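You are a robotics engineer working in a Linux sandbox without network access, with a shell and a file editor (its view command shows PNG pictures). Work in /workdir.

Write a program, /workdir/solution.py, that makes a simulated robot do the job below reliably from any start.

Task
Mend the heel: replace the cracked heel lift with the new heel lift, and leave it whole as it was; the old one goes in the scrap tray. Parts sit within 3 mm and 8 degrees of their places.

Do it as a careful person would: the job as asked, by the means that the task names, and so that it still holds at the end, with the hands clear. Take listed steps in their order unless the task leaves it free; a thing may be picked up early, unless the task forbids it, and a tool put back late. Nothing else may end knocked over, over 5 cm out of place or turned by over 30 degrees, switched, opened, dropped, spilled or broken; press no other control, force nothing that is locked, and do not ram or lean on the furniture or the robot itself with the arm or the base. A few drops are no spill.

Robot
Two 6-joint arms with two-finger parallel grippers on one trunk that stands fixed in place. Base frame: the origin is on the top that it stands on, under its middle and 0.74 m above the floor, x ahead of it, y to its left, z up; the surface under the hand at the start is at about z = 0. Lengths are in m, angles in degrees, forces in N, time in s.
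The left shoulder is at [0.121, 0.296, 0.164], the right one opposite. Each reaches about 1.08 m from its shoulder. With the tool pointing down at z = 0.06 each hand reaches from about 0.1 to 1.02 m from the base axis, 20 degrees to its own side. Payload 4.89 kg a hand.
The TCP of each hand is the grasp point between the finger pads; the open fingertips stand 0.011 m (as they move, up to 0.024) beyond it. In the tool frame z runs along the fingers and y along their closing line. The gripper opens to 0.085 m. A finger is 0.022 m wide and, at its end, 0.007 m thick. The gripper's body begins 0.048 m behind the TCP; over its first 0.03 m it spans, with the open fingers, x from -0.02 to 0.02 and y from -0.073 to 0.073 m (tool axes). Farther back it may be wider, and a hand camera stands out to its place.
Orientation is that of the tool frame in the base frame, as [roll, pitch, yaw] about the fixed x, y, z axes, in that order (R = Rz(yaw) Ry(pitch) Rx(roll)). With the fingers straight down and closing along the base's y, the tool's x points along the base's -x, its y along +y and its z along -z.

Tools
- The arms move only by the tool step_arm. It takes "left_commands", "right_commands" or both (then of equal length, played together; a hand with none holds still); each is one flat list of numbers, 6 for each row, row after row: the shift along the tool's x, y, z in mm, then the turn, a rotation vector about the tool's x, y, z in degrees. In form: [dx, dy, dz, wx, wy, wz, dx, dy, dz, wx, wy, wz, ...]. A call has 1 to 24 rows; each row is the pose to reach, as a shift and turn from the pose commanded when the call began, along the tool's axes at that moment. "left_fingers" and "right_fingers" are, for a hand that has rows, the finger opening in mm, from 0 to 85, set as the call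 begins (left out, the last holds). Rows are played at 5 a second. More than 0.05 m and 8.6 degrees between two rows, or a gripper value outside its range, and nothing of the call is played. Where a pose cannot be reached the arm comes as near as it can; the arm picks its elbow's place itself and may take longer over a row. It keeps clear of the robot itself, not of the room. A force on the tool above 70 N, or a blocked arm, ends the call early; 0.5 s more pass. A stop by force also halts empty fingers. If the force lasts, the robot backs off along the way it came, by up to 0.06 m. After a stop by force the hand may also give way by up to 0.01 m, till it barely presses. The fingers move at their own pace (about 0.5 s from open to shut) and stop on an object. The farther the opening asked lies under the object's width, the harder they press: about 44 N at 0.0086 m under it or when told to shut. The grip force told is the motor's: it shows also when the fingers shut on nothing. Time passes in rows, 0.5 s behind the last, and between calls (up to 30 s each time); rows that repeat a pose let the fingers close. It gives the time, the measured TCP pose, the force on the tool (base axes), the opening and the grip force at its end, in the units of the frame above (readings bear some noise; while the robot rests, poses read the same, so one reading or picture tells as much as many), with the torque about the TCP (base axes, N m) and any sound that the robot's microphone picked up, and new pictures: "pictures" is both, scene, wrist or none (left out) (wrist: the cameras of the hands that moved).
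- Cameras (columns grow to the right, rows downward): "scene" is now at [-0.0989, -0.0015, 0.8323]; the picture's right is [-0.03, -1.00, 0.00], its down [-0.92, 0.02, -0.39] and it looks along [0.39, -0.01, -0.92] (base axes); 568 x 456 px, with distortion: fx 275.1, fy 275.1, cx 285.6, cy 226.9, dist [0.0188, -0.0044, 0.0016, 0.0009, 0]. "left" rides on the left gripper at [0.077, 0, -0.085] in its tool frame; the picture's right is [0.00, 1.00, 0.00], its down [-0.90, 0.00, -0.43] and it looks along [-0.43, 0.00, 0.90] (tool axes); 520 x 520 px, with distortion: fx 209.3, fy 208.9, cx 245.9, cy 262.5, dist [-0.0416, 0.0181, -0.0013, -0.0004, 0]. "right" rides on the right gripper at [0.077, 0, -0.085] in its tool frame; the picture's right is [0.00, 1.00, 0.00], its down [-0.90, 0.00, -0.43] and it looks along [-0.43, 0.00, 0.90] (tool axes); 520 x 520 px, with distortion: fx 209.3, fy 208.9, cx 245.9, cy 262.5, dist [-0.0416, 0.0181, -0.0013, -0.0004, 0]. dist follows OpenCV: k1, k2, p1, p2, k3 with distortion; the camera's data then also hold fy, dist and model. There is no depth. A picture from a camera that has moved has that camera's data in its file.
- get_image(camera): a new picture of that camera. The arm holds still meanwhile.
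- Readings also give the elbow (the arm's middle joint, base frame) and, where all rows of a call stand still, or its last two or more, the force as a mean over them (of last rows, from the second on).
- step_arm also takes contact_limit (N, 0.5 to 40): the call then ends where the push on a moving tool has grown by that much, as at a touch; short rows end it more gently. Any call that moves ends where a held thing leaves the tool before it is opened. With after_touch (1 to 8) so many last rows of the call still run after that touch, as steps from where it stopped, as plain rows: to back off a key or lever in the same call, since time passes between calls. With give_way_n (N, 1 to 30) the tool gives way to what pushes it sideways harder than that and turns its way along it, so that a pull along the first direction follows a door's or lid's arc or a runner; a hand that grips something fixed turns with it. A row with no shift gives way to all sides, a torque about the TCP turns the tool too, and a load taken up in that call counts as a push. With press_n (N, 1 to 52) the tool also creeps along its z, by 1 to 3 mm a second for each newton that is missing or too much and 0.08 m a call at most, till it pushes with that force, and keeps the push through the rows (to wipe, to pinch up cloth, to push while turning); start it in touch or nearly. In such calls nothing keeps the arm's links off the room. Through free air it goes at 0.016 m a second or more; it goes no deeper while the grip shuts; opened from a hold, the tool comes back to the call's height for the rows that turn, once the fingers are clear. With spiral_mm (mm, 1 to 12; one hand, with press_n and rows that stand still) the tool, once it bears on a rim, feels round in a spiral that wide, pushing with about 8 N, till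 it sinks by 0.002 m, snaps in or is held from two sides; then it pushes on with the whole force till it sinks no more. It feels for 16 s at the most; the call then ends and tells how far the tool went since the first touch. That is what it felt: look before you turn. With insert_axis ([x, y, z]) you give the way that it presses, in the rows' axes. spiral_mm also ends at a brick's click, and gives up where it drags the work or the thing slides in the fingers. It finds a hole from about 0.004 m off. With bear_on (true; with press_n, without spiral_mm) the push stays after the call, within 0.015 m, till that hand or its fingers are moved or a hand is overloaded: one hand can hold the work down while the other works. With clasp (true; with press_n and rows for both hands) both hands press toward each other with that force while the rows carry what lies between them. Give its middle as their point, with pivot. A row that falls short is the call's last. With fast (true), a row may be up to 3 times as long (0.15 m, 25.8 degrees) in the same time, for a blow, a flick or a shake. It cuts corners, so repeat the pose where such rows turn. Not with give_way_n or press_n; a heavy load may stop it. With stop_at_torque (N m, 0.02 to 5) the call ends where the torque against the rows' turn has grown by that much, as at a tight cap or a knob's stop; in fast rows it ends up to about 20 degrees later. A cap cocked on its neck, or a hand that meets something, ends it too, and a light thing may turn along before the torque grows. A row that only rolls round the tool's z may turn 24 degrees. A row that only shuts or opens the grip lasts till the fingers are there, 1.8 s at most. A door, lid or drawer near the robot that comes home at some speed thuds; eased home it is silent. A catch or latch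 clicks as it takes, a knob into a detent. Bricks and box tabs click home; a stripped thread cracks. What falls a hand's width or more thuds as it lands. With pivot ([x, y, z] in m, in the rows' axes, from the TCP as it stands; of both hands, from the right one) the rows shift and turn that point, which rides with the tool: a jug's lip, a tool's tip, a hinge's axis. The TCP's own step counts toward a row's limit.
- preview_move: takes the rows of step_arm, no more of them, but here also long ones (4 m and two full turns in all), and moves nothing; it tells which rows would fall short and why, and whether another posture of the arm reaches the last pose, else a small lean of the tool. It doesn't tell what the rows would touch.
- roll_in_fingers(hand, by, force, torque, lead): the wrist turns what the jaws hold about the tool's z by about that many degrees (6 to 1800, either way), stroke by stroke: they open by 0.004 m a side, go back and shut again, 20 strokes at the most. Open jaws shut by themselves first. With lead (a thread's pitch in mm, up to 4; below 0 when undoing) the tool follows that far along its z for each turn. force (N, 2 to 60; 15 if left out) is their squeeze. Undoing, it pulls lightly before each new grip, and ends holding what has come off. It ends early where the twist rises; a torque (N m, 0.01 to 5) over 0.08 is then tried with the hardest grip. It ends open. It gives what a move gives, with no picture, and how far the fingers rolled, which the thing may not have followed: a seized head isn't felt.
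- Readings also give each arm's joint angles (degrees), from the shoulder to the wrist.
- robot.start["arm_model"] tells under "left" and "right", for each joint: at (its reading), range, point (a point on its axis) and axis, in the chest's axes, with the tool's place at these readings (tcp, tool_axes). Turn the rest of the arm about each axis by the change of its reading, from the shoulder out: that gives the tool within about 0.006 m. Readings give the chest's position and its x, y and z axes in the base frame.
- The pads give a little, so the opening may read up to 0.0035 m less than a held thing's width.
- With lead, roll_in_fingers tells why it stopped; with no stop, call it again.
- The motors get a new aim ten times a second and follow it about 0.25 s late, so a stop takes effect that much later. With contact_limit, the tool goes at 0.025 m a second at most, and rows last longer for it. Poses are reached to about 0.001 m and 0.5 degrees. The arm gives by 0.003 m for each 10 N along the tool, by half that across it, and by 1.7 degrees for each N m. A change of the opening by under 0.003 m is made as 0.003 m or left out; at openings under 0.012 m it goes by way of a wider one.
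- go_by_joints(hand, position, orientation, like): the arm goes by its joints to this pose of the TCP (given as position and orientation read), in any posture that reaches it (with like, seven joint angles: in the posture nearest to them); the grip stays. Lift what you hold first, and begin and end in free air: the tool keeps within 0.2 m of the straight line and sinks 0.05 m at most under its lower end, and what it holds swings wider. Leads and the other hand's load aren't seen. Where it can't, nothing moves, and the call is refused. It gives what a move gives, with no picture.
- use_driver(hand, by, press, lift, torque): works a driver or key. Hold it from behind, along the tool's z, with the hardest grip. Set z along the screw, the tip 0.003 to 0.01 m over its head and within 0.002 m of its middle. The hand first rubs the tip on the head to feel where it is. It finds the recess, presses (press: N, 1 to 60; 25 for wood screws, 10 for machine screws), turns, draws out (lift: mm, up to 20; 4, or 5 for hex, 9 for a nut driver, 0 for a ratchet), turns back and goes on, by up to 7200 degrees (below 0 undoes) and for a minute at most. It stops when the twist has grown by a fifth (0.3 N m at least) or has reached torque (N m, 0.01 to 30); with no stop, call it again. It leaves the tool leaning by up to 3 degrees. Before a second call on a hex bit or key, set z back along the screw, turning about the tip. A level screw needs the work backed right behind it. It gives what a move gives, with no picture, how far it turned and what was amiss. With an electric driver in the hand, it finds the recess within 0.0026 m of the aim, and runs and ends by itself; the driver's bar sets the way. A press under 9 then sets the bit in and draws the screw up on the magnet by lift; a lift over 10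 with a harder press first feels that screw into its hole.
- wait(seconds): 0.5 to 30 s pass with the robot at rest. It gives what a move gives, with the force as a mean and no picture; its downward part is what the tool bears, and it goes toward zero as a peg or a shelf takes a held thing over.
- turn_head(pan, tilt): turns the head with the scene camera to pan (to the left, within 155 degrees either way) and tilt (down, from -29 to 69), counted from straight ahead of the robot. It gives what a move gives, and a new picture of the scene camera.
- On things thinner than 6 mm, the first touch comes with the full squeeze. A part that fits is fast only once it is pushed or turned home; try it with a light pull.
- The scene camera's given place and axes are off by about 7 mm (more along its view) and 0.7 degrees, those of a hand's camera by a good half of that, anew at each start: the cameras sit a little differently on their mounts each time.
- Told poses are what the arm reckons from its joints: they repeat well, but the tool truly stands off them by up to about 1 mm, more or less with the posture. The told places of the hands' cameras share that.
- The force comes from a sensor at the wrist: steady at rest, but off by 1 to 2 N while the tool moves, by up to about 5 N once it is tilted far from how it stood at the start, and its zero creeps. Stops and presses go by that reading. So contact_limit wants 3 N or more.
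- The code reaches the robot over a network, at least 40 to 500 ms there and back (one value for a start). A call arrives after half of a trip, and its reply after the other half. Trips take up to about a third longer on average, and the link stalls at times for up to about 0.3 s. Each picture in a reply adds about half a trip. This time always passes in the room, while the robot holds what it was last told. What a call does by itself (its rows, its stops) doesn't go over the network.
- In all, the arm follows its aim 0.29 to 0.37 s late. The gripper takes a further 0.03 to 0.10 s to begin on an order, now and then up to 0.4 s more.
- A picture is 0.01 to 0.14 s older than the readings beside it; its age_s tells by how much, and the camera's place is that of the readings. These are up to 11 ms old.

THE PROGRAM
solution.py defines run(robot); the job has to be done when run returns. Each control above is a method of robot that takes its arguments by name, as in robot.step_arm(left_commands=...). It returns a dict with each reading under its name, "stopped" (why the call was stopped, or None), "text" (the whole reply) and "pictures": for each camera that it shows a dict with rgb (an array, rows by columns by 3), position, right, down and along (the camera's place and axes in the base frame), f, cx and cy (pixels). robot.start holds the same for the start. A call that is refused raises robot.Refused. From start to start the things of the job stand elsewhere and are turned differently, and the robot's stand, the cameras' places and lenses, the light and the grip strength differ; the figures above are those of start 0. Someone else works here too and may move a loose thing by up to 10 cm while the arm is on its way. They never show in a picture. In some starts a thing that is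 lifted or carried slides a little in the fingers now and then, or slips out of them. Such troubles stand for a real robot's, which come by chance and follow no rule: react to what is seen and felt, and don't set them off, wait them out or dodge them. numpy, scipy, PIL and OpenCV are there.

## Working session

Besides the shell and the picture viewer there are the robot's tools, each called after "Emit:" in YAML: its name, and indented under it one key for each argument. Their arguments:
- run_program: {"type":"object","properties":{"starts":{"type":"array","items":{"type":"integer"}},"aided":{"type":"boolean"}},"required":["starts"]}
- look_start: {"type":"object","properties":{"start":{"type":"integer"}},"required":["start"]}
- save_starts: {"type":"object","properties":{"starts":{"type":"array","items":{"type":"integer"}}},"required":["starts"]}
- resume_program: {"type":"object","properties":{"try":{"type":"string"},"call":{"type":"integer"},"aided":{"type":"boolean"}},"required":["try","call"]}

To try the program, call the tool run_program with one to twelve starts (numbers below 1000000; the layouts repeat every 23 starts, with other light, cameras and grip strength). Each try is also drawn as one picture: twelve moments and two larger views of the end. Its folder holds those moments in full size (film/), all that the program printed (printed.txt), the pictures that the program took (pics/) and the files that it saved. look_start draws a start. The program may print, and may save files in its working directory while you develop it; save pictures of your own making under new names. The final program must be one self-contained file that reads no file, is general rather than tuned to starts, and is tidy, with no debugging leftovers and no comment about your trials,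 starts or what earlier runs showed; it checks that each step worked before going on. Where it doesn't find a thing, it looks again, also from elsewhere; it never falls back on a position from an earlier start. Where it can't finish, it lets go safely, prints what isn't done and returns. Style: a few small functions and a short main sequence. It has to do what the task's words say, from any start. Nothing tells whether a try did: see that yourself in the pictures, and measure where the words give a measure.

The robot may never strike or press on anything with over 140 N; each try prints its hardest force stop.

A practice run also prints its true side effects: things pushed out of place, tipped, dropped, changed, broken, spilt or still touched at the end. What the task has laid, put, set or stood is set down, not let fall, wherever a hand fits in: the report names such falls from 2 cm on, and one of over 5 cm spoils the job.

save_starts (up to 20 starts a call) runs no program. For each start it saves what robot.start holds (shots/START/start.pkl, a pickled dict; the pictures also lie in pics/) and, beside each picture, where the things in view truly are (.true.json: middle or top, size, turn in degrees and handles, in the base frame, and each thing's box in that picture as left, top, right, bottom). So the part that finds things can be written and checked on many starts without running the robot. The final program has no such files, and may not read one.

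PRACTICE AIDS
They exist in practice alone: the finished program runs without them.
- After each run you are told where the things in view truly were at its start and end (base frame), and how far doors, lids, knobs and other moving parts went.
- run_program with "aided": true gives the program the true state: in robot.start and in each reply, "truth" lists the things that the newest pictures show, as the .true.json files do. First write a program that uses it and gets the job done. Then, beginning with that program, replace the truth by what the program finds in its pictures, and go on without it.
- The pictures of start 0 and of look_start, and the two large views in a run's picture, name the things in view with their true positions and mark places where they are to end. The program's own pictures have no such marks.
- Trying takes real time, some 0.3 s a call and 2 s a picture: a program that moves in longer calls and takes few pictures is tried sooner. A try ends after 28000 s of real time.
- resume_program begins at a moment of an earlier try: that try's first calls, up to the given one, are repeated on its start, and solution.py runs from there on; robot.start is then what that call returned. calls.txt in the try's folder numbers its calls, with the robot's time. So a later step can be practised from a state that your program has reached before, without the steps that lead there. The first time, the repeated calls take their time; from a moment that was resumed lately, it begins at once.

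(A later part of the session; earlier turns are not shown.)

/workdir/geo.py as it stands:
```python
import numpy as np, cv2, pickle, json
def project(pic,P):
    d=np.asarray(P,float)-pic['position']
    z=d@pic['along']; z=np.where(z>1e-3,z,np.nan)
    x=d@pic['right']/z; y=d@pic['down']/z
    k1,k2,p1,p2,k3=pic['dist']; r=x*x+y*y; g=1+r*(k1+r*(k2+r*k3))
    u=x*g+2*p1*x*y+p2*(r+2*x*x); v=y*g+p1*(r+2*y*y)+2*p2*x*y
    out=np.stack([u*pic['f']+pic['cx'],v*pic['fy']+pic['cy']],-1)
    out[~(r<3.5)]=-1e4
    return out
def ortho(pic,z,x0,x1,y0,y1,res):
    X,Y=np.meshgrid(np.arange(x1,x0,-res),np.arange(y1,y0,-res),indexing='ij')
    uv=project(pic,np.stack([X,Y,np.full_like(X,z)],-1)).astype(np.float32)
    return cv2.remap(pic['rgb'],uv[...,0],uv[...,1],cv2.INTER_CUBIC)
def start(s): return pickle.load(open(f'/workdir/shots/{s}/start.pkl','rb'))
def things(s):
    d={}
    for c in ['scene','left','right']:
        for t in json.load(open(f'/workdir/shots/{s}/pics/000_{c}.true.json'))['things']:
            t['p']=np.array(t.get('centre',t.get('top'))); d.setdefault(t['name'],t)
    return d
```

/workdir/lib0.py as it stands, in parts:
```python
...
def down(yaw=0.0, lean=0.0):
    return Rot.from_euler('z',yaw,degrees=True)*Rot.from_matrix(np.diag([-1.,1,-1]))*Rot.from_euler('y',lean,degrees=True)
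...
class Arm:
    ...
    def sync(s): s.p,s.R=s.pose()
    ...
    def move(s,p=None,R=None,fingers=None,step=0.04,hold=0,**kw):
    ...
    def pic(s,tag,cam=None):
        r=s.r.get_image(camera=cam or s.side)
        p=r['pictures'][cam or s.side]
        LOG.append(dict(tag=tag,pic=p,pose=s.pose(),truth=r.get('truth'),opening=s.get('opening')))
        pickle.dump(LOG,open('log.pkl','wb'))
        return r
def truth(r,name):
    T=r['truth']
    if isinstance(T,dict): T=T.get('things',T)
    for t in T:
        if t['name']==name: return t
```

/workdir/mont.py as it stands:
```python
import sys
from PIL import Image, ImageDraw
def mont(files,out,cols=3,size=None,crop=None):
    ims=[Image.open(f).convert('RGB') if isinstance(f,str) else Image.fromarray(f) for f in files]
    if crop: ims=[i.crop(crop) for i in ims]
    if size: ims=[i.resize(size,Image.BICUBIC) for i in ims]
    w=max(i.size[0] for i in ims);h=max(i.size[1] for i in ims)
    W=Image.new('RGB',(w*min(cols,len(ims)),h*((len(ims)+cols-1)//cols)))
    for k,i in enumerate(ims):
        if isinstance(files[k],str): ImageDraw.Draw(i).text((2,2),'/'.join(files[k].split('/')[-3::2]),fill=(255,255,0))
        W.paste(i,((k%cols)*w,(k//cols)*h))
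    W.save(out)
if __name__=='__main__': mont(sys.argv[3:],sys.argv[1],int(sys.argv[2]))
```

View /workdir/m0.png

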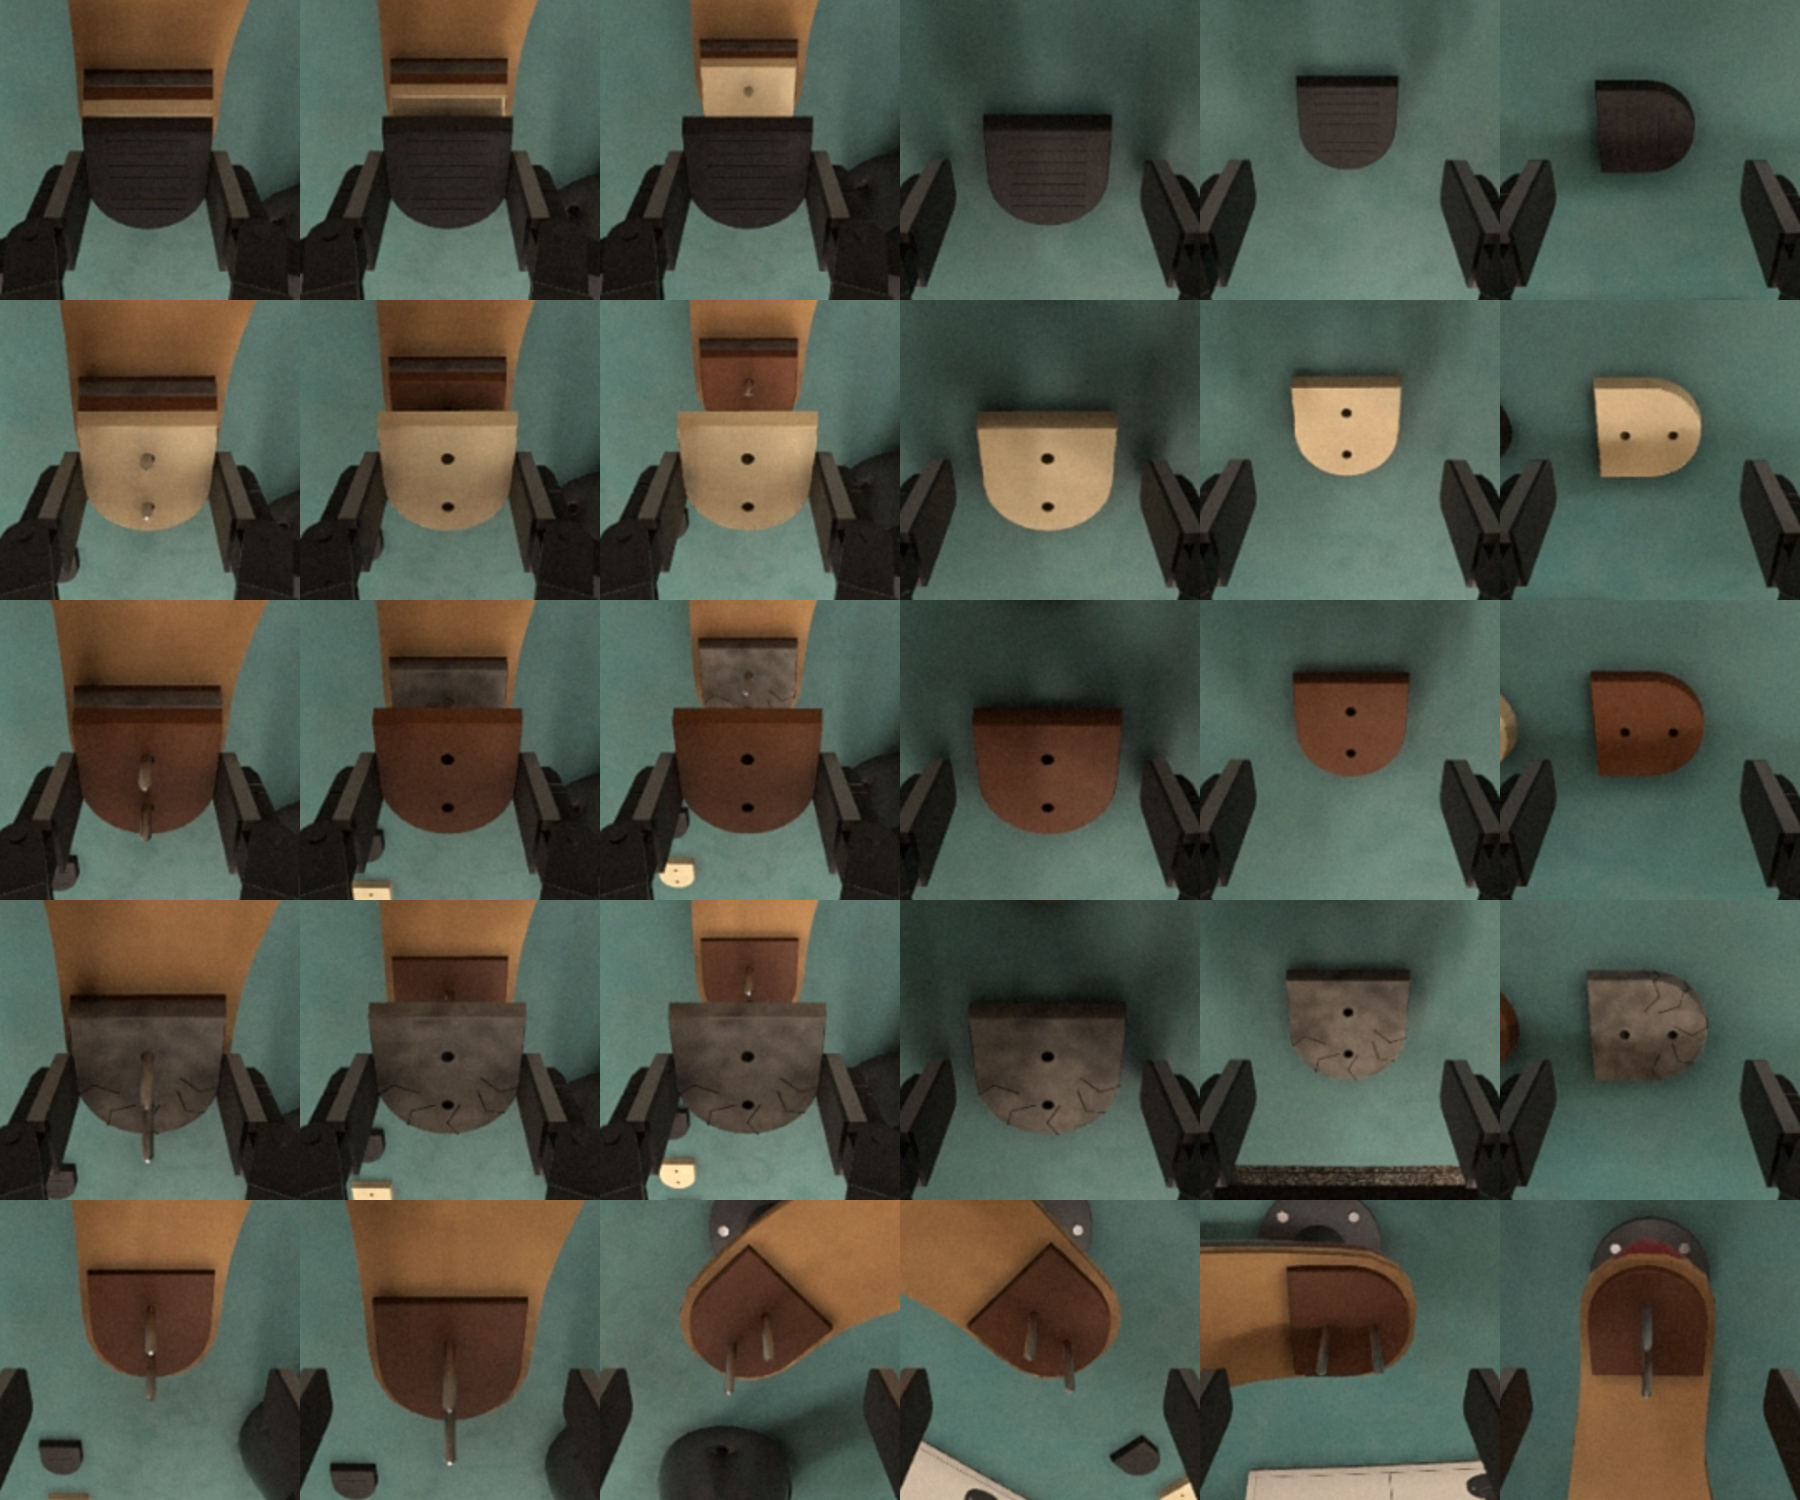

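```bash
cd /workdir; sed -n '36,37p;45p;47,50p;56,57p;65p;67,70p;85p;87,90p' runs/004_start4/printed.txt | cut -c1-330; sed -n '20,50p' runs/004_start4/calls.txt | tr '\n' ';'
cat lib0.py > solution.py; cat >> solution.py <<'E'
def run(robot):
    A=Arm(robot,'left')
    h=np.array([0.23,0.21,0])
    A.move(h+[0,0,0.24]); A.move(R=down(0)); A.move(R=down(90))
    def fetch(i):
        q=np.array([0.33,0.45+0.09*i,0.0])
        A.move([0.33,0.35,0.24],down(90),fingers=70)
        A.move(q+[0,0,0.24]); A.move(q+[0,0,0.04]); A.move(q+[0,0,0.023],step=0.01)
        A.move(fingers=30,hold=3); A.pic('g%d'%i)
        A.move(q+[0,0,0.24]); A.move([0.33,0.35,0.24]); A.move(h+[0,0,0.21])
    def settle(p,R):
        A.move(p,R); A.sync(); A.move(p,R)
    fetch(3)
    for dx,dy,a in [(0,0,0),(0,6,0),(0,1,0),(0,2,0),(0,3,0),(0,-2,0),(1,0,0),(2,0,0),(0,0,5)]:
        print('TRY',dx,dy,a)
        o=np.array([dx,dy,0])/1000
        settle(h+o+[0,0,0.2],down(90+a))
        A.move(h+o+[0,0,0.154],step=0.002,contact_limit=8)
        r=A.pic('ins'); print(truth(r,'cracked heel lift'))
        A.move([A.p[0],A.p[1],0.2],step=0.01)
    for i,n in [(3,'cracked heel lift'),(2,'medium heel lift'),(1,'narrow heel lift'),(0,'rubber heel tip')]:
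        print('PUT',n)
        if i!=3: fetch(i)
        zb=0.165-0.01*i
        settle(h+[0,0,0.2],down(90))
        A.move(h+[0,0,zb+0.018],step=0.002,contact_limit=8)
        r=A.pic('ins'); print(truth(r,n))
        for f in ((15,) if i else (10,15,20,25,30,40,48)):
            A.move(hold=7,press_n=f)
        A.move(fingers=70,hold=3); r=A.pic('rel'); print(truth(r,n))
        A.move(h+[0,0,0.24])
E
```

```text
left t 67.0 cmd [0.33  0.45  0.018] err [ 0.3 -0.7  6.6] [-0.1 -0.  -0. ] F [0.7, -0.2, 0.0] [0.03, 0.1, 0.03] open 0.0456 45.7 stopped in row 8 (left hand): the force on the tool changed by as much as was asked; the commanded pose now lies on the row's line, as far along as the tool got []
left t 68.7 cmd [0.3303 0.4493 0.0246] err [ 0.   0.  -0.1] [0. 0. 0.] F [0.6, 0.2, 0.1] [-0.02, 0.1, 0.04] open 0.0707 0.0 None []
left t 84.4 cmd [0.23  0.21  0.178] err [-0.2  0.4  0.4] [0.1 0.2 0. ] F [0.7, -0.3, 1.0] [0.06, 0.1, 0.03] open 0.0488 45.3 None []
left t 86.0 cmd [0.23 0.21 0.18] err [-0.1  0.4 -0.1] [0.1 0.2 0. ] F [0.9, -0.1, -0.1] [0.03, 0.09, 0.02] open 0.0488 46.3 None []
left t 87.4 cmd [0.23  0.21  0.182] err [-0.2  0.2 -0.4] [0.1 0.2 0. ] F [1.4, -0.1, -0.2] [0.03, 0.2, 0.02] open 0.0488 45.5 None []
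left t 88.8 cmd [0.23  0.21  0.184] err [-0.4  0.3 -0.2] [0.1 0.2 0. ] F [0.5, -0.1, 0.2] [0.03, 0.07, 0.0] open 0.0488 45.8 None []
left t 90.8 cmd [0.23  0.21  0.205] err [-0.2  0.3  0. ] [0.1 0.2 0. ] F [0.5, 0.2, 0.0] [-0.03, 0.08, 0.01] open 0.0488 45.9 None []
left t 100.5 cmd [0.33  0.54  0.018] err [0.3 0.3 5.7] [0.1 0.2 0. ] F [0.3, -0.3, 0.8] [0.09, 0.0, 0.02] open 0.0488 45.8 stopped in row 9 (left hand): the force on the tool changed by as much as was asked; the commanded pose now lies on the row's line, as far along as the tool got []
left t 102.3 cmd [0.3303 0.5403 0.0237] err [ 0.   0.  -0.1] [0. 0. 0.] F [0.2, -0.3, 0.9] [0.08, 0.02, 0.03] open 0.0704 0.0 None []
left t 118.4 cmd [0.23  0.21  0.168] err [-0.5  0.3 -0.3] [-0.  -0.4  0. ] F [1.3, 0.3, 0.1] [-0.03, 0.08, 0.02] open 0.0517 45.6 None []
left t 120.0 cmd [0.23 0.21 0.17] err [-0.4  0.3 -0.3] [-0.  -0.3  0. ] F [0.9, 0.0, -0.8] [0.05, 0.07, 0.02] open 0.0517 45.8 None []
left t 121.4 cmd [0.23  0.21  0.172] err [-0.3  0.4 -0.3] [-0.  -0.3  0. ] F [1.1, -0.4, -1.1] [0.09, 0.14, 0.01] open 0.0517 45.9 None []
left t 122.8 cmd [0.23  0.21  0.174] err [-0.3  0.4 -0.6] [-0.  -0.3  0. ] F [0.9, -0.6, -0.6] [0.13, 0.13, 0.02] open 0.0517 45.7 None []
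left t 125.2 cmd [0.23  0.21  0.205] err [-0.7  0.2 -0.5] [-0.  -0.3  0. ] F [1.1, -0.2, -0.6] [0.05, 0.17, -0.01] open 0.0517 46.0 None []
left t 154.7 cmd [0.23  0.21  0.158] err [0.4 0.5 1.3] [-0.2 -0.1 -0.1] F [0.5, 0.2, 1.0] [0.01, 0.08, -0.01] open 0.0547 46.0 None []
left t 156.4 cmd [0.23 0.21 0.16] err [0.5 0.3 1.4] [-0.2  0.  -0.1] F [0.3, 0.4, -0.1] [-0.03, 0.07, 0.0] open 0.0547 46.0 None []
left t 157.7 cmd [0.23  0.21  0.162] err [0.3 0.3 1. ] [-0.2  0.  -0.1] F [0.5, 0.1, -0.9] [0.03, 0.07, 0.03] open 0.0547 46.0 None []
left t 159.1 cmd [0.23  0.21  0.164] err [0.4 0.2 1.2] [-0.2  0.  -0.1] F [0.7, -0.4, -0.8] [0.07, 0.1, 0.0] open 0.0547 46.3 None []
left t 162.1 cmd [0.23  0.21  0.205] err [0.7 0.2 1.5] [-0.2  0.  -0.1] F [0.2, -0.2, -0.6] [0.04, 0.02, 0.0] open 0.0547 46.0 None []
20 41.8 s wait;21 43.8 s step_arm;22 45.7 s step_arm;23 47.7 s step_arm;24 47.8 s get_image;25 49.7 s step_arm;26 49.9 s get_image;27 52.1 s step_arm;28 52.3 s get_image;29 53.8 s step_arm;30 55.1 s step_arm;31 56.5 s step_arm;32 57.9 s step_arm;33 58.0 s get_image;34 59.1 s step_arm;35 59.3 s get_image;36 61.2 s step_arm;37 62.5 s step_arm;38 64.5 s step_arm;39 64.7 s get_image;40 67.0 s step_arm;41 68.7 s step_arm;42 68.9 s get_image;43 70.0 s step_arm;44 70.1 s get_image;45 73.4 s step_arm;46 73.5 s get_image;47 76.8 s step_arm;48 78.2 s step_arm;49 80.0 s step_arm;50 80.1 s get_image;
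```

Emit:
resume_program:
  try: "004_start4"
  call: 143
  aided: true

```text
start 4: the program ran to its end; ended at 393 s after 122 calls; force stops 1, the hardest at 70 N; side effects: none; picture: runs/005_start4/film.png
truly, at the start (base frame, m): new heel lift middle [0.191, -0.023, 0.005], turned -105.0 degrees; medium heel lift middle [0.23, 0.21, 0.15], turned -90.0 degrees; narrow heel lift middle [0.23, 0.21, 0.16], turned -90.0 degrees; rubber heel tip middle [0.23, 0.21, 0.17], turned -90.0 degrees; cracked heel lift middle [0.23, 0.21, 0.14], turned -90.0 degrees; heel scrap top [0.206, -0.188, 0.004], turned -95.0 degrees; leaflet middle [0.574, 0.31, 0.133], turned -86.0 degrees
truly, at the end (base frame, m): new heel lift middle [0.191, -0.023, 0.005], turned -105.0 degrees; medium heel lift middle [0.23, 0.21, 0.15], turned -90.0 degrees; narrow heel lift middle [0.23, 0.209, 0.16], turned -90.0 degrees; rubber heel tip middle [0.23, 0.21, 0.17], turned -90.0 degrees; cracked heel lift middle [0.23, 0.209, 0.14], turned -90.0 degrees; heel scrap top [0.206, -0.188, 0.004], turned -95.0 degrees; leaflet middle [0.574, 0.31, 0.133], turned -86.0 degrees
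 0.45 0.24] err [-0.8 -0.2 -0.6] [0. 0. 0.] F [0.7, -0.1, -0.7] [0.06, 0.1, -0.01] open 0.0435 45.5 None []
left t 366.7 cmd [0.33 0.35 0.24] err [-0.5 -0.6 -0.8] [0. 0. 0.] F [1.1, 0.1, -0.2] [-0.02, 0.16, -0.01] open 0.0435 45.6 None []
left t 368.6 cmd [0.23 0.21 0.21] err [-1.1  0.4 -0.5] [-0.1  0.  -0. ] F [1.1, 0.2, 0.1] [0.01, 0.14, 0.0] open 0.0435 46.2 None []
left t 369.6 cmd [0.23 0.21 0.2 ] err [-0.9  0.3 -0.8] [ 0.   0.  -0.1] F [0.9, 0.4, -0.3] [-0.02, 0.14, 0.01] open 0.0452 46.1 None []
left t 370.6 cmd [0.23 0.21 0.2 ] err [0.2 0.  0.1] [ 0.   0.  -0.1] F [0.9, -0.2, -0.4] [0.03, 0.14, 0.01] open 0.0456 45.6 None []
left t 372.8 cmd [0.23  0.21  0.183] err [0.6 0.4 8.9] [ 0.   0.  -0.1] F [1.0, -0.5, 0.5] [0.15, 0.12, 0.02] open 0.0456 45.8 stopped in row 8 (left hand): the force on the tool changed by as much as was asked; the commanded pose now lies on the row's line, as far along as the tool got []
{'name': 'rubber heel tip', 'centre': [0.23, 0.209, 0.175], 'size': [0.046, 0.046, 0.01], 'yaw': -90.0, 'tilt': 0, 'foot_top_z': [0.17, 0.18]}
left t 375.4 cmd [0.2306 0.2104 0.1919] err [ 0.   0.6 -0.8] [ 0.1 -0.  -0. ] F [-1.0, 5.1, 8.8] [0.15, 0.18, -0.01] open 0.0456 45.6 None []
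left t 377.8 cmd [0.2306 0.211  0.1911] err [-0.3 -0.1 -2.7] [-0.  -0.1 -0. ] F [-2.7, 5.5, 13.6] [0.17, 0.16, 0.01] open 0.0456 46.4 None []
left t 380.1 cmd [0.2303 0.2109 0.1884] err [ 0.1  0.  -0.1] [0. 0. 0.] F [-4.5, 6.5, 19.6] [0.12, 0.15, 0.0] open 0.0456 45.8 None []
left t 382.5 cmd [0.2304 0.2109 0.1883] err [-0.2  0.4 -1.3] [ 0.   0.2 -0.1] F [-8.4, 12.1, 26.0] [0.1, 0.28, -0.05] open 0.0456 45.7 None ['heard: snap']
left t 384.9 cmd [0.2302 0.2113 0.187 ] err [-0.1 -0.1 -0.4] [-0.1 -0.2 -0. ] F [-6.4, 7.6, 27.6] [0.13, 0.23, -0.01] open 0.0456 45.6 None []
left t 387.3 cmd [0.2301 0.2112 0.1866] err [ 0.  -0.1 -0.3] [-0.2 -0.2  0.1] F [-12.6, 10.1, 39.7] [-0.01, 0.17, 0.03] open 0.0456 45.6 None []
left t 389.6 cmd [0.2301 0.2111 0.1863] err [-0.1  0.  -0.2] [-0.  -0.2  0.1] F [-14.5, 10.9, 47.4] [0.0, 0.13, 0.05] open 0.0456 45.7 None []
left t 391.8 cmd [0.23   0.2111 0.1861] err [-0.1  0.1  0. ] [-0.  -0.2  0. ] F [0.4, -0.6, 0.5] [0.1, 0.07, 0.03] open 0.0707 0.1 None []
{'name': 'rubber heel tip', 'centre': [0.23, 0.21, 0.17], 'size': [0.046, 0.046, 0.01], 'yaw': -90.0, 'tilt': 0, 'foot_top_z': [0.165, 0.175]}
left t 393.3 cmd [0.23 0.21 0.24] err [  0.5  -1.1 -17. ] [ 0.   0.3 -0.1] F [1.3, -0.6, -0.2] [0.11, 0.2, 0.03] open 0.0707 0.0 None []
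```

```bash
cd /workdir; sed -e 's/the force on the tool changed by as much as was asked.*got/TOUCH/' -e "s/'size'.*'yaw'/yaw/" -e 's/left t //' -e 's/(left hand)://' -e "s/'foot_top.*//" runs/005_start4/printed.txt | grep -v -E "cmd \[0.33|cmd \[[0-9. ]* 0.2 *\]" | cut -c1-260 | head -75
```

```text
205.2 cmd [0.23 0.21 0.24] err [ 0.2  0.6 -0. ] [-0.1 -0.1  0. ] F [0.8, -0.2, 0.2] [0.05, 0.09, 0.0] open 0.0852 0.0 None []
208.3 cmd [0.23 0.21 0.24] err [ 0.3  0.9 -0.5] [-0.1  0.  -0.2] F [1.0, -1.1, 0.1] [0.21, 0.13, 0.01] open 0.0852 0.1 None []
211.5 cmd [0.23 0.21 0.24] err [ 0.7  0.7 -0.1] [-0.  -0.1 -0.2] F [0.7, 0.5, 0.7] [-0.06, 0.09, 0.01] open 0.0852 0.0 None []
227.7 cmd [0.23 0.21 0.21] err [-0.8  0.5 -0.2] [-0.  -0.1 -0.3] F [0.4, -0.3, -0.3] [0.08, 0.04, 0.02] open 0.0547 46.0 None []
TRY 0 0 0
235.1 cmd [0.23  0.21  0.154] err [0.6 0.2 5.1] [ 0.  -0.   0.2] F [0.1, -0.8, 0.9] [0.12, 0.06, 0.0] open 0.0547 45.5 stopped in row 24  TOUCH []
{'name': 'cracked heel lift', 'centre': [0.23, 0.21, 0.14], yaw: -89.0, 'tilt': 0, 
TRY 0 6 0
241.0 cmd [0.23  0.216 0.154] err [ 0.1 -0.3 40.9] [ 0.  -0.1  0.2] F [1.0, -0.1, 1.3] [0.01, 0.15, 0.01] open 0.0547 45.4 stopped in row 6  TOUCH []
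{'name': 'cracked heel lift', 'centre': [0.23, 0.215, 0.176], yaw: -89.0, 'tilt': 0, 
TRY 0 1 0
249.8 cmd [0.23  0.211 0.154] err [ 0.2 -0.1  5.2] [ 0.   0.4 -0.3] F [0.0, -0.4, 1.1] [0.08, -0.05, 0.0] open 0.0547 45.5 stopped in row 24  TOUCH []
{'name': 'cracked heel lift', 'centre': [0.23, 0.21, 0.14], yaw: -90.0, 'tilt': 0, 
TRY 0 2 0
259.4 cmd [0.23  0.212 0.154] err [-0.1 -0.8  5. ] [ 0.   0.1 -0.2] F [0.9, -0.9, 1.1] [0.05, 0.03, 0.0] open 0.0547 45.1 stopped in row 24  TOUCH []
{'name': 'cracked heel lift', 'centre': [0.23, 0.21, 0.14], yaw: -90.0, 'tilt': 0, 
TRY 0 3 0
265.2 cmd [0.23  0.213 0.154] err [ 0.5 -0.3 40.9] [-0.1 -0.3  0.4] F [0.5, -0.1, 0.6] [0.03, 0.07, 0.02] open 0.0547 45.7 stopped in row 6  TOUCH []
{'name': 'cracked heel lift', 'centre': [0.23, 0.212, 0.176], yaw: -89.0, 'tilt': 0, 
TRY 0 -2 0
270.2 cmd [0.23  0.208 0.154] err [ 0.  -0.1 40.9] [ 0.   0.2 -0.1] F [1.0, 0.1, 0.6] [0.01, 0.11, -0.01] open 0.0547 45.9 stopped in row 6  TOUCH []
{'name': 'cracked heel lift', 'centre': [0.23, 0.207, 0.176], yaw: -90.0, 'tilt': 0, 
TRY 1 0 0
275.3 cmd [0.231 0.21  0.154] err [-0.3  0.2 38.8] [0.1 0.2 0.4] F [-0.1, 0.3, 0.4] [0.03, 0.03, -0.01] open 0.0547 46.0 stopped in row 6  TOUCH []
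{'name': 'cracked heel lift', 'centre': [0.23, 0.209, 0.174], yaw: -89.0, 'tilt': 0, 
TRY 2 0 0
280.4 cmd [0.232 0.21  0.154] err [-1.2  0.2 38.7] [ 0.   0.2 -0.1] F [0.0, -0.2, -0.4] [0.08, 0.08, 0.0] open 0.0547 45.9 stopped in row 6  TOUCH []
{'name': 'cracked heel lift', 'centre': [0.23, 0.209, 0.174], yaw: -90.0, 'tilt': 0, 
TRY 0 0 5
285.6 cmd [0.23  0.21  0.154] err [ 0.2 -0.1 39.8] [-0.02  0.2   0.2 ] F [0.9, 0.1, 0.8] [-0.03, 0.13, -0.01] open 0.0547 45.8 stopped in row 7  TOUCH []
{'name': 'cracked heel lift', 'centre': [0.23, 0.209, 0.175], yaw: -84.0, 'tilt': 0, 
PUT cracked heel lift
294.3 cmd [0.23  0.21  0.153] err [0.4 0.2 6.1] [ 0.1 -0.  -0.1] F [0.6, 0.1, 1.4] [0.02, 0.12, 0.01] open 0.0547 45.9 stopped in row 24  TOUCH []
{'name': 'cracked heel lift', 'centre': [0.23, 0.209, 0.14], yaw: -90.0, 'tilt': 0, 
296.9 cmd [0.2304 0.2102 0.1591] err [ 0.2  0.  -0.4] [-0.1  0.3  0. ] F [-1.4, 1.8, 12.6] [0.06, 0.51, 0.04] open 0.0547 46.0 None []
299.3 cmd [0.2306 0.2102 0.1587] err [-0.2  0.   0. ] [0.  0.1 0. ] F [1.4, -0.8, 0.6] [0.14, 0.19, 0.02] open 0.0704 0.1 None []
{'name': 'cracked heel lift', 'centre': [0.23, 0.209, 0.14], yaw: -90.0, 'tilt': 0, 
300.9 cmd [0.23 0.21 0.24] err [-1.5 -0.6 -5.4] [-0.1 -0.5  0. ] F [0.8, -0.3, 0.1] [0.08, 0.12, 0.0] open 0.0704 0.0 None []
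PUT medium heel lift
316.3 cmd [0.23 0.21 0.21] err [-1.3 -0.8 -5.2] [-0.1 -0.5  0.4] F [0.7, -0.7, 0.1] [0.12, 0.09, 0.0] open 0.0517 45.6 None []
322.9 cmd [0.23  0.21  0.163] err [0.4 0.1 3.1] [-0.   0.  -0.1] F [0.5, -0.1, 1.0] [0.04, 0.1, 0.03] open 0.0517 45.6 stopped in row 19  TOUCH []
{'name': 'medium heel lift', 'centre': [0.23, 0.21, 0.15], yaw: -91.0, 'tilt': 0, 
325.6 cmd [0.2304 0.2101 0.1661] err [ 0.1 -0.1 -0.1] [0. 0. 0.] F [-0.2, 0.5, 10.5] [0.07, 0.39, 0.01] open 0.0517 45.7 None []
328.4 cmd [0.2305 0.21   0.166 ] err [-0.1 -0.1  0. ] [0. 0. 0.] F [0.9, 0.1, 0.5] [0.02, 0.12, 0.0] open 0.0704 0.0 None []
{'name': 'medium heel lift', 'centre': [0.23, 0.21, 0.15], yaw: -90.0, 'tilt': 0, 
329.8 cmd [0.23 0.21 0.24] err [-0.2  0.1 -5.8] [-0.1 -0.1  0. ] F [1.1, -0.3, 0.5] [0.04, 0.16, -0.03] open 0.0704 0.1 None []
PUT narrow heel lift
343.8 cmd [0.23 0.21 0.21] err [-0.7 -0.5 -6. ] [-0.  -0.  -0.1] F [0.7, 0.4, -0.2] [-0.04, 0.12, -0.01] open 0.0488 46.4 None []
349.5 cmd [0.23  0.21  0.173] err [ 0.3 -0.1  3.7] [-0.  -0.  -0.1] F [1.6, -0.3, 0.8] [0.04, 0.2, 0.01] open 0.0488 46.0 stopped in row 14  TOUCH []
{'name': 'narrow heel lift', 'centre': [0.23, 0.21, 0.16], yaw: -90.0, 'tilt': 0, 
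352.1 cmd [0.2303 0.2099 0.1767] err [ 0.3 -0.2 -0.1] [ 0.   0.1 -0. ] F [-4.0, 1.8, 15.3] [0.02, -0.24, 0.1] open 0.0488 45.9 None []
354.3 cmd [0.2306 0.2097 0.1766] err [-0.1  0.   0.1] [-0.  -0.1  0. ] F [0.6, -0.1, -0.2] [0.06, 0.06, -0.01] open 0.0704 0.1 None []
{'name': 'narrow heel lift', 'centre': [0.23, 0.209, 0.16], yaw: -90.0, 'tilt': 0, 
355.8 cmd [0.23 0.21 0.24] err [-1.2  0.1 -5.8] [-0.1 -0.2  0. ] F [1.7, 0.4, -0.2] [-0.03, 0.25, 0.0] open 0.0704 0.2 None []
PUT rubber heel tip
368.6 cmd [0.23 0.21 0.21] err [-1.1  0.4 -0.5] [-0.1  0.  -0. ] F [1.1, 0.2, 0.1] [0.01, 0.14, 0.0] open 0.0435 46.2 None []
372.8 cmd [0.23  0.21  0.183] err [0.6 0.4 8.9] [ 0.   0.  -0.1] F [1.0, -0.5, 0.5] [0.15, 0.12, 0.02] open 0.0456 45.8 stopped in row 8  TOUCH []
{'name': 'rubber heel tip', 'centre': [0.23, 0.209, 0.175], yaw: -90.0, 'tilt': 0, 
375.4 cmd [0.2306 0.2104 0.1919] err [ 0.   0.6 -0.8] [ 0.1 -0.  -0. ] F [-1.0, 5.1, 8.8] [0.15, 0.18, -0.01] open 0.0456 45.6 None []
377.8 cmd [0.2306 0.211  0.1911] err [-0.3 -0.1 -2.7] [-0.  -0.1 -0. ] F [-2.7, 5.5, 13.6] [0.17, 0.16, 0.01] open 0.0456 46.4 None []
380.1 cmd [0.2303 0.2109 0.1884] err [ 0.1  0.  -0.1] [0. 0. 0.] F [-4.5, 6.5, 19.6] [0.12, 0.15, 0.0] open 0.0456 45.8 None []
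382.5 cmd [0.2304 0.2109 0.1883] err [-0.2  0.4 -1.3] [ 0.   0.2 -0.1] F [-8.4, 12.1, 26.0] [0.1, 0.28, -0.05] open 0.0456 45.7 None ['heard: snap']
384.9 cmd [0.2302 0.2113 0.187 ] err [-0.1 -0.1 -0.4] [-0.1 -0.2 -0. ] F [-6.4, 7.6, 27.6] [0.13, 0.23, -0.01] open 0.0456 45.6 None []
387.3 cmd [0.2301 0.2112 0.1866] err [ 0.  -0.1 -0.3] [-0.2 -0.2  0.1] F [-12.6, 10.1, 39.7] [-0.01, 0.17, 0.03] open 0.0456 45.6 None []
389.6 cmd [0.2301 0.2111 0.1863] err [-0.1  0.  -0.2] [-0.  -0.2  0.1] F [-14.5, 10.9, 47.4] [0.0, 0.13, 0.05] open 0.0456 45.7 None []
391.8 cmd [0.23   0.2111 0.1861] err [-0.1  0.1  0. ] [-0.  -0.2  0. ] F [0.4, -0.6, 0.5] [0.1, 0.07, 0.03] open 0.0707 0.1 None []
{'name': 'rubber heel tip', 'centre': [0.23, 0.21, 0.17], yaw: -90.0, 'tilt': 0, 
393.3 cmd [0.23 0.21 0.24] err [  0.5  -1.1 -17. ] [ 0.   0.3 -0.1] F [1.3, -0.6, -0.2] [0.11, 0.2, 0.03] open 0.0707 0.0 None []
```

```bash
cd /workdir; grep -n "70" runs/005_start4/printed.txt | grep stopped | cut -c1-420 | tail -1; python3 - <<'E'
from geo import *
from mont import mont
L=pickle.load(open('runs/004_start4/log.pkl','rb'))
ims=[]
for i,(k,w) in enumerate([(6,46),(15,49),(24,52),(33,55)]):
    c=(0.33,0.45+0.09*i)
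    im=ortho(L[k]['pic'],0.01,c[0]-.04,c[0]+.04,c[1]-.04,c[1]+.04,0.0002)
    im=np.clip(im*1.5,0,255).astype(np.uint8)
    for g in range(0,400,50):
        cv2.line(im,(g,0),(g,6),(255,255,255)); cv2.line(im,(0,g),(6,g),(255,255,255))
    ims.append(im)
mont(ims,'m0.png',4)
def col(pic,P):
    uv=project(pic,np.array([P]))[0]
    h,w,_=pic['rgb'].shape
    if not(2<uv[0]<w-2 and 2<uv[1]<h-2): return None
    u,v=np.round(uv).astype(int)
    return np.median(pic['rgb'][v-1:v+2,u-1:u+2].reshape(-1,3),0)
def f(c): return '      -      ' if c is None else '%3d %5.2f %5.2f'%(c[1],np.log((c[0]+3)/(c[1]+3)),np.log((c[2]+3)/(c[1]+3)))
for s in range(0,23,2):
    T=things(s);st=start(s)
    for c in ['scene','right']:
        p=st['pictures'][c]; im=cv2.GaussianBlur(p['rgb'],(0,0),1).astype(float)+3
        a=np.log(im[...,0]/im[...,1]);b=np.log(im[...,2]/im[...,1])
        m=(a+b<-0.3)&(a<-0.08)
        print(s,c[0],'mat',f(np.median(im[m],0)-3),'|new',f(col(p,T['new heel lift']['p'])),'|sole',f(col(p,T['cracked heel lift']['p']+[0,-.14,0])),'|tray',f(col(p,T['heel scrap']['p'])),'|tip',f(col(p,T['rubber heel tip']['p'])))
E
```

```text
114:left t 363.0 cmd [0.33  0.45  0.023] err [-0.3  0.9 -0.6] [ 0.   0.  -0.1] F [1.1, 0.1, 1.3] [0.06, 0.08, -0.01] open 0.0435 45.8 stopped in row 1 (left hand): the force on the tool passed its limit at 70 N (the readings are from after the stop); the commanded pose is now the measured one []
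0 s mat  76 -0.29 -0.11 |new 100  0.34 -0.52 |sole 101  0.31 -0.49 |tray 108  0.35 -1.49 |tip  41  0.09 -0.12
0 r mat 104 -0.28 -0.11 |new 147  0.32 -0.56 |sole 150  0.29 -0.47 |tray 155  0.33 -1.19 |tip  62  0.10 -0.11
2 s mat  73 -0.25 -0.11 |new  88  0.38 -0.58 |sole  89  0.37 -0.48 |tray  96  0.40 -1.30 |tip  32  0.13 -0.19
2 r mat  86 -0.28 -0.11 |new 118  0.35 -0.55 |sole 123  0.31 -0.47 |tray 120  0.36 -1.35 |tip  49  0.11 -0.12
4 s mat  83 -0.25 -0.08 |new  76  0.15 -0.21 |sole 102  0.36 -0.45 |tray 121  0.36 -1.01 |tip  75  0.25 -0.30
4 r mat 120 -0.30 -0.06 |new 166  0.29 -0.49 |sole 154  0.27 -0.39 |tray 170  0.28 -1.09 |tip       -      
6 s mat  89 -0.27 -0.10 |new 118  0.32 -0.53 |sole 112  0.33 -0.47 |tray 124  0.33 -1.21 |tip  40  0.11 -0.07
6 r mat  99 -0.27 -0.11 |new 123  0.33 -0.53 |sole 133  0.30 -0.46 |tray 141  0.33 -1.19 |tip  54  0.10 -0.17
8 s mat 101 -0.37 -0.01 |new 137  0.25 -0.44 |sole 117  0.25 -0.38 |tray 120  0.28 -1.15 |tip  45  0.06  0.00
8 r mat 119 -0.32 -0.02 |new       -       |sole 150  0.25 -0.38 |tray 150  0.26 -0.71 |tip  65  0.07 -0.05
10 s mat  85 -0.23 -0.12 |new 116  0.36 -0.55 |sole 106  0.36 -0.50 |tray 121  0.39 -1.42 |tip  40  0.19 -0.23
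10 r mat 109 -0.29 -0.09 |new 140  0.28 -0.46 |sole 149  0.27 -0.44 |tray 160  0.30 -0.98 |tip       -      
12 s mat  79 -0.25 -0.12 |new 114  0.36 -0.56 |sole  97  0.37 -0.49 |tray 105  0.39 -1.28 |tip  37  0.18 -0.13
12 r mat  88 -0.25 -0.12 |new       -       |sole 118  0.34 -0.47 |tray       -       |tip  52  0.15 -0.14
14 s mat  92 -0.28 -0.09 |new  98  0.33 -0.57 |sole 115  0.32 -0.47 |tray 119  0.34 -1.12 |tip  43  0.10 -0.12
14 r mat 102 -0.27 -0.13 |new 120  0.34 -0.52 |sole 134  0.31 -0.49 |tray 146  0.32 -0.89 |tip  55  0.11 -0.13
16 s mat  91 -0.25 -0.08 |new 133  0.32 -0.51 |sole 111  0.35 -0.42 |tray 126  0.36 -1.12 |tip  49  0.09 -0.12
16 r mat 108 -0.27 -0.08 |new 166  0.32 -0.50 |sole 151  0.30 -0.43 |tray 160  0.33 -1.05 |tip  68  0.09 -0.10
18 s mat 115 -0.30 -0.08 |new 150  0.28 -0.54 |sole 140  0.26 -0.45 |tray 151  0.30 -1.25 |tip  51  0.09 -0.10
18 r mat 109 -0.29 -0.06 |new       -       |sole       -       |tray 157  0.30 -0.95 |tip       -      
20 s mat  87 -0.31 -0.08 |new 119  0.31 -0.53 |sole 106  0.29 -0.49 |tray 126  0.30 -1.08 |tip  41  0.07 -0.12
20 r mat 108 -0.28 -0.11 |new       -       |sole 140  0.29 -0.44 |tray 163  0.28 -0.78 |tip       -      
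22 s mat  82 -0.30 -0.05 |new  79 -0.19 -0.05 |sole  49  0.28 -0.34 |tray 103  0.35 -1.20 |tip  46  0.17 -0.31
22 r mat  98 -0.28 -0.07 |new       -       |sole       -       |tray 156  0.32 -0.79 |tip       -      
```

View /workdir/m0.png

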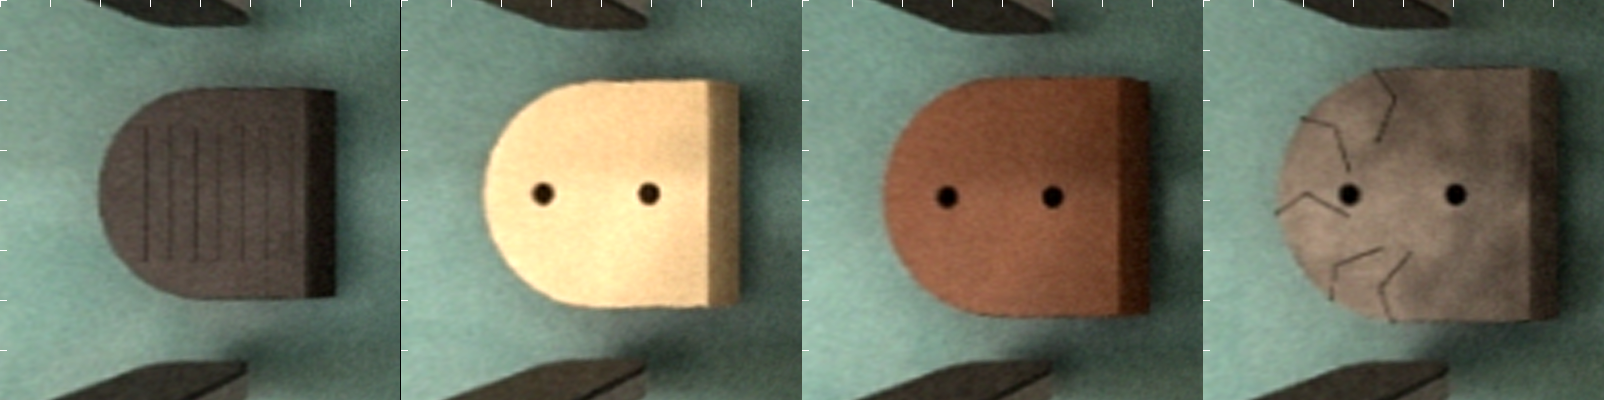

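```bash
cd /workdir; cat > fit0.py <<'E'
from geo import *
from scipy.spatial.transform import Rotation as Rot
from scipy.optimize import least_squares
from scipy import ndimage
def outline(w):
    r=w/2; a=np.radians(np.linspace(90,270,31)); t=np.linspace(0.08,0.9,10)*r; s=np.linspace(-0.88,0.88,18)*r
    P=np.r_[np.c_[r*np.cos(a),r*np.sin(a)],np.c_[t,t*0+r],np.c_[t,t*0-r],np.c_[s*0+r,s]]
    N=np.r_[np.c_[np.cos(a),np.sin(a)],[[0,1]]*10,[[0,-1]]*10,[[1,0]]*18]
    return np.c_[P,0*P[:,0]],np.c_[N,0*P[:,0]]
def corr(pic,m):
    A=np.array([pic['right'],pic['down'],pic['along']]).T
    B=A@Rot.from_rotvec(m[3:6]).as_matrix()
    k=1+(m[6] if len(m)>6 else 0)
    return dict(pic,position=pic['position']+A@m[:3],right=B[:,0],down=B[:,1],along=B[:,2],f=pic['f']*k,fy=pic['fy']*k)
def place(q,P): return Rot.from_euler('z',q[3]).apply(P)+q[:3]
def edges(pic,q,w,reach):
    P,N=outline(w)
    facing=np.sum((pic['position']-place(q,P))*(place(q,N)-q[:3]),1)>0
    P=P-np.outer(facing,[0,0,0.01])
    T=np.cross([0,0,1],N)*1e-4
    uv=project(pic,place(q,P)); t=project(pic,place(q,P+T))-uv; t/=np.linalg.norm(t,axis=1)[:,None]
    n=np.c_[-t[:,1],t[:,0]]
    s=np.arange(-reach-2,reach+2.01,0.25)
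    g=(uv[:,None]+s[None,:,None]*n[:,None]).astype(np.float32)
    im=cv2.GaussianBlur(pic['rgb'].astype(np.float32),(0,0),0.7)
    prof=cv2.remap(im,g[...,0],g[...,1],cv2.INTER_CUBIC)
    G=np.linalg.norm(ndimage.gaussian_filter1d(prof,2,axis=1,order=1),axis=2)[:,8:-8]
    k=G.argmax(1); ok=(k>0)&(k<G.shape[1]-1)
    return P[ok],(uv+n*s[8:-8][k][:,None])[ok],n[ok]
def res(pic,q,E): return np.sum((project(pic,place(q,E[0]))-E[1])*E[2],1)
def fit(pic,q,w):
    for reach in (7,5,3,2):
        E=edges(pic,q,w,reach)
        q=least_squares(lambda q:res(pic,q,E),q,loss='cauchy',f_scale=reach/4,x_scale=[1e-3]*3+[.02]).x
    return q,E
if __name__=='__main__':
    L=pickle.load(open('runs/004_start4/log.pkl','rb'))
    D=[]
    for l in L:
        if l['tag']=='pins':continue
        i=int(l['tag'][-1]); t=l['tag'][:-1]; w=0.046+0.003*i
        if t in('rel','park','parkb'): q=np.array([0.33,0.45+0.09*i,0.01,-np.pi/2]); k=i
        elif t in('above','at'): q=np.array([0.23,0.21,0.175-0.01*i,-np.pi/2]); k=4+i
        else: continue
        q1,E=fit(corr(l['pic'],np.array([0,0,-.007,0,0,0])),q,w)
        print(l['tag'],((q1-q)*[1e3,1e3,1e3,57.3]).round(2),len(E[0]),np.median(abs(res(corr(l['pic'],np.array([0,0,-.007,0,0,0])),q1,E))).round(2))
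        D.append((l['pic'],E,k,q))
    for nm in (6,7):
        def F(x):
            return np.concatenate([res(corr(p,x[24:]),q+np.insert(x[3*k:3*k+3],2,0),E) for p,E,k,q in D])
        r=least_squares(F,np.zeros(24+nm),loss='cauchy',f_scale=.5,x_scale=1e-3)
        print((r.x[24:]*1000).round(2),r.cost,np.median(abs(r.fun))); print((r.x[:24].reshape(8,3)*[1e3,1e3,57.3]).round(2).tolist())
    for k in (7,16,25,34,8,17,26,35):
        p=L[k]['pic'];i=int(L[k]['tag'][-1]); im=cv2.GaussianBlur(p['rgb'].astype(np.float32),(0,0),1)+3
        F=np.dstack([np.log(im[...,0]/im[...,1]),np.log(im[...,2]/im[...,1]),np.log(im[...,1])])
        m=(F[...,0]+F[...,1]<-0.25)&(F[...,0]<-0.1); F-=np.median(F[m],0)
        uv=project(p,np.array([[0.33+d,0.45+0.09*i,0.01] for d in (-.012,.012)])).round().astype(int)
        print(L[k]['tag'],F[uv[:,1],uv[:,0]].astype(float).round(2).tolist())
E
python3 fit0.py
```

```text
above0 [ 1.22  2.86 -2.83 -0.09] 69 0.02
at0 [ 1.41  3.05 -1.28 -0.09] 69 0.16
rel0 [ 1.35  1.77 -1.14  0.08] 69 0.02
park0 [ 1.24  1.16 -1.41 -0.13] 69 0.21
parkb0 [ 2.87 -1.97 -1.8   0.04] 68 0.24
above1 [ 1.17  1.39 -1.61  0.06] 69 0.25
at1 [ 1.34  1.88 -0.29  0.18] 69 0.22
rel1 [ 1.32  2.78 -0.91  0.14] 69 0.25
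park1 [ 1.5   2.39 -1.9  -0.02] 69 0.25
parkb1 [ 2.41 -0.8  -1.05  0.14] 69 0.19
above2 [ 1.74 -8.16 10.39  0.33] 60 0.18
at2 [ 1.07  2.2  -0.94 -0.05] 64 0.13
rel2 [ 0.6   2.01 -0.73  0.2 ] 67 0.19
park2 [ 0.61  1.26 -0.73 -0.07] 68 0.23
parkb2 [ 2.23 -0.91 -1.65 -0.13] 69 0.22
above3 [-0.67 -3.34  7.09 -0.42] 68 0.39
at3 [ 1.38 -3.95  5.1  -0.11] 64 0.3
rel3 [ 1.21  2.5  -1.41 -0.66] 65 0.48
park3 [  0.13  10.98 -12.    -0.26] 58 0.28
parkb3 [ 2.57 -1.39 -1.35 -0.2 ] 68 0.28
[ -11.11   -2.9    -8.02  -12.98   61.86 -132.88] 131.3847683674015 0.2944473914780947
[[0.55, -0.92, 8.41], [0.4, 0.14, 8.42], [-0.21, -0.43, 8.52], [0.3, -0.36, 8.3], [0.43, 0.23, 8.33], [0.55, -0.33, 8.56], [0.18, -0.33, 8.33], [-0.28, -0.19, 2.66]]
[ -10.37   -3.08   -8.92  -13.48   57.63 -124.28    5.87] 131.25332520280313 0.2935597996516942
[[0.54, -0.92, 7.87], [0.41, 0.13, 7.89], [-0.21, -0.44, 8.01], [0.32, -0.36, 7.76], [0.44, 0.24, 7.78], [0.56, -0.33, 8.0], [0.2, -0.34, 7.8], [-0.3, -0.18, 2.12]]
park0 [[0.39, -0.01, -0.71], [0.36, -0.03, -0.73]]
park1 [[0.44, -0.18, 0.47], [0.43, -0.2, 0.45]]
park2 [[0.71, -0.26, -0.43], [0.72, -0.3, -0.52]]
park3 [[0.41, -0.08, -0.33], [0.41, -0.08, -0.32]]
parkb0 [[0.4, -0.04, -0.93], [0.47, -0.09, -1.46]]
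parkb1 [[0.45, -0.2, 0.43], [0.48, -0.27, 0.1]]
parkb2 [[0.81, -0.39, -0.59], [0.92, -0.48, -1.07]]
parkb3 [[0.4, -0.07, -0.16], [0.45, -0.12, -0.63]]
```

```bash
cd /workdir; cat > carve.py <<'E'
from geo import *
from mont import mont
def matmask(p):
    im=cv2.GaussianBlur(p['rgb'].astype(np.float32),(0,0),1)+3
    F=np.dstack([np.log(im[...,0]/im[...,1]),np.log(im[...,2]/im[...,1]),np.log(im[...,1])])
    m=(F[...,0]+F[...,1]<-0.25)&(F[...,0]<-0.1); F-=np.median(F[m],0)
    return (F[...,0]<0.2)&(F[...,1]<0.12)&(F[...,2]>-1.2)
V=[]
for s in range(23):
    st=start(s);T=things(s)
    for c,p in st['pictures'].items(): V.append((p,matmask(p),T))
from fit0 import corr
T=things(4)
for l in pickle.load(open('runs/003_start4/log.pkl','rb')): V+= [(l['pic'],matmask(l['pic']),T)]*2
for l in pickle.load(open('runs/004_start4/log.pkl','rb')): V.append((corr(l['pic'],np.array([0,0,-.008,0,0,0])),matmask(l['pic']),T))
ims=[]
for name,lim,r in [('cracked heel lift',(-.1,.3,-.1,.1,.2),.004),(None,(-.2,.2,-.1,.1,.4),.005),('leaflet',(-.26,.26,-.15,.15,.3),.006),('heel scrap',(-.1,.1,-.1,.1,.06),.003)]:
    G=np.stack(np.meshgrid(np.arange(lim[0],lim[1],r),np.arange(lim[2],lim[3],r),np.arange(r/2,lim[4],r),indexing='ij'),-1)
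    cnt=np.zeros(G.shape[:3])
    for p,m,T in V:
        P=G
        if name:
            a=np.radians(T[name]['yaw']);R=np.array([[np.cos(a),-np.sin(a),0],[np.sin(a),np.cos(a),0],[0,0,1]])
            P=G@R.T+T[name]['p']*[1,1,0]
        uv=np.nan_to_num(project(p,P),nan=-1e4).round().astype(int)
        ok=(uv[...,0]>=0)&(uv[...,0]<m.shape[1])&(uv[...,1]>=0)&(uv[...,1]<m.shape[0])
        cnt[ok]+=m[uv[ok][:,1],uv[ok][:,0]]
    occ=cnt<(6 if name=='heel scrap' else 4)
    k=r/0.001
    for ax,(o0,o1) in [(2,(lim[0],lim[2])),(1,(lim[0],0)),(0,(lim[2],0))]:
        im=cv2.resize((occ.any(ax).T*160).astype(np.uint8),None,fx=k,fy=k,interpolation=0)[::-1].copy(); im=cv2.cvtColor(im,cv2.COLOR_GRAY2RGB);H=im.shape[0]
        for g in np.arange(-.3,.4,.05):
            u=int(round((g-o0)*1000+k/2));v=H-int(round((g-o1)*1000+(k/2 if ax==2 else 0)))
            cv2.line(im,(u,0),(u,H),(0,90,0));cv2.line(im,(0,v),(900,v),(0,90,0))
            cv2.putText(im,'%d'%round(g*100),(u,10),0,.35,(255,255,0));cv2.putText(im,'%d'%round(g*100),(0,v),0,.35,(255,255,0))
        ims.append(im)
mont(ims,'m0.png',3)
E
time python3 carve.py
```

```text
real	0m9.960s
user	0m7.798s
sys	0m2.332s
```

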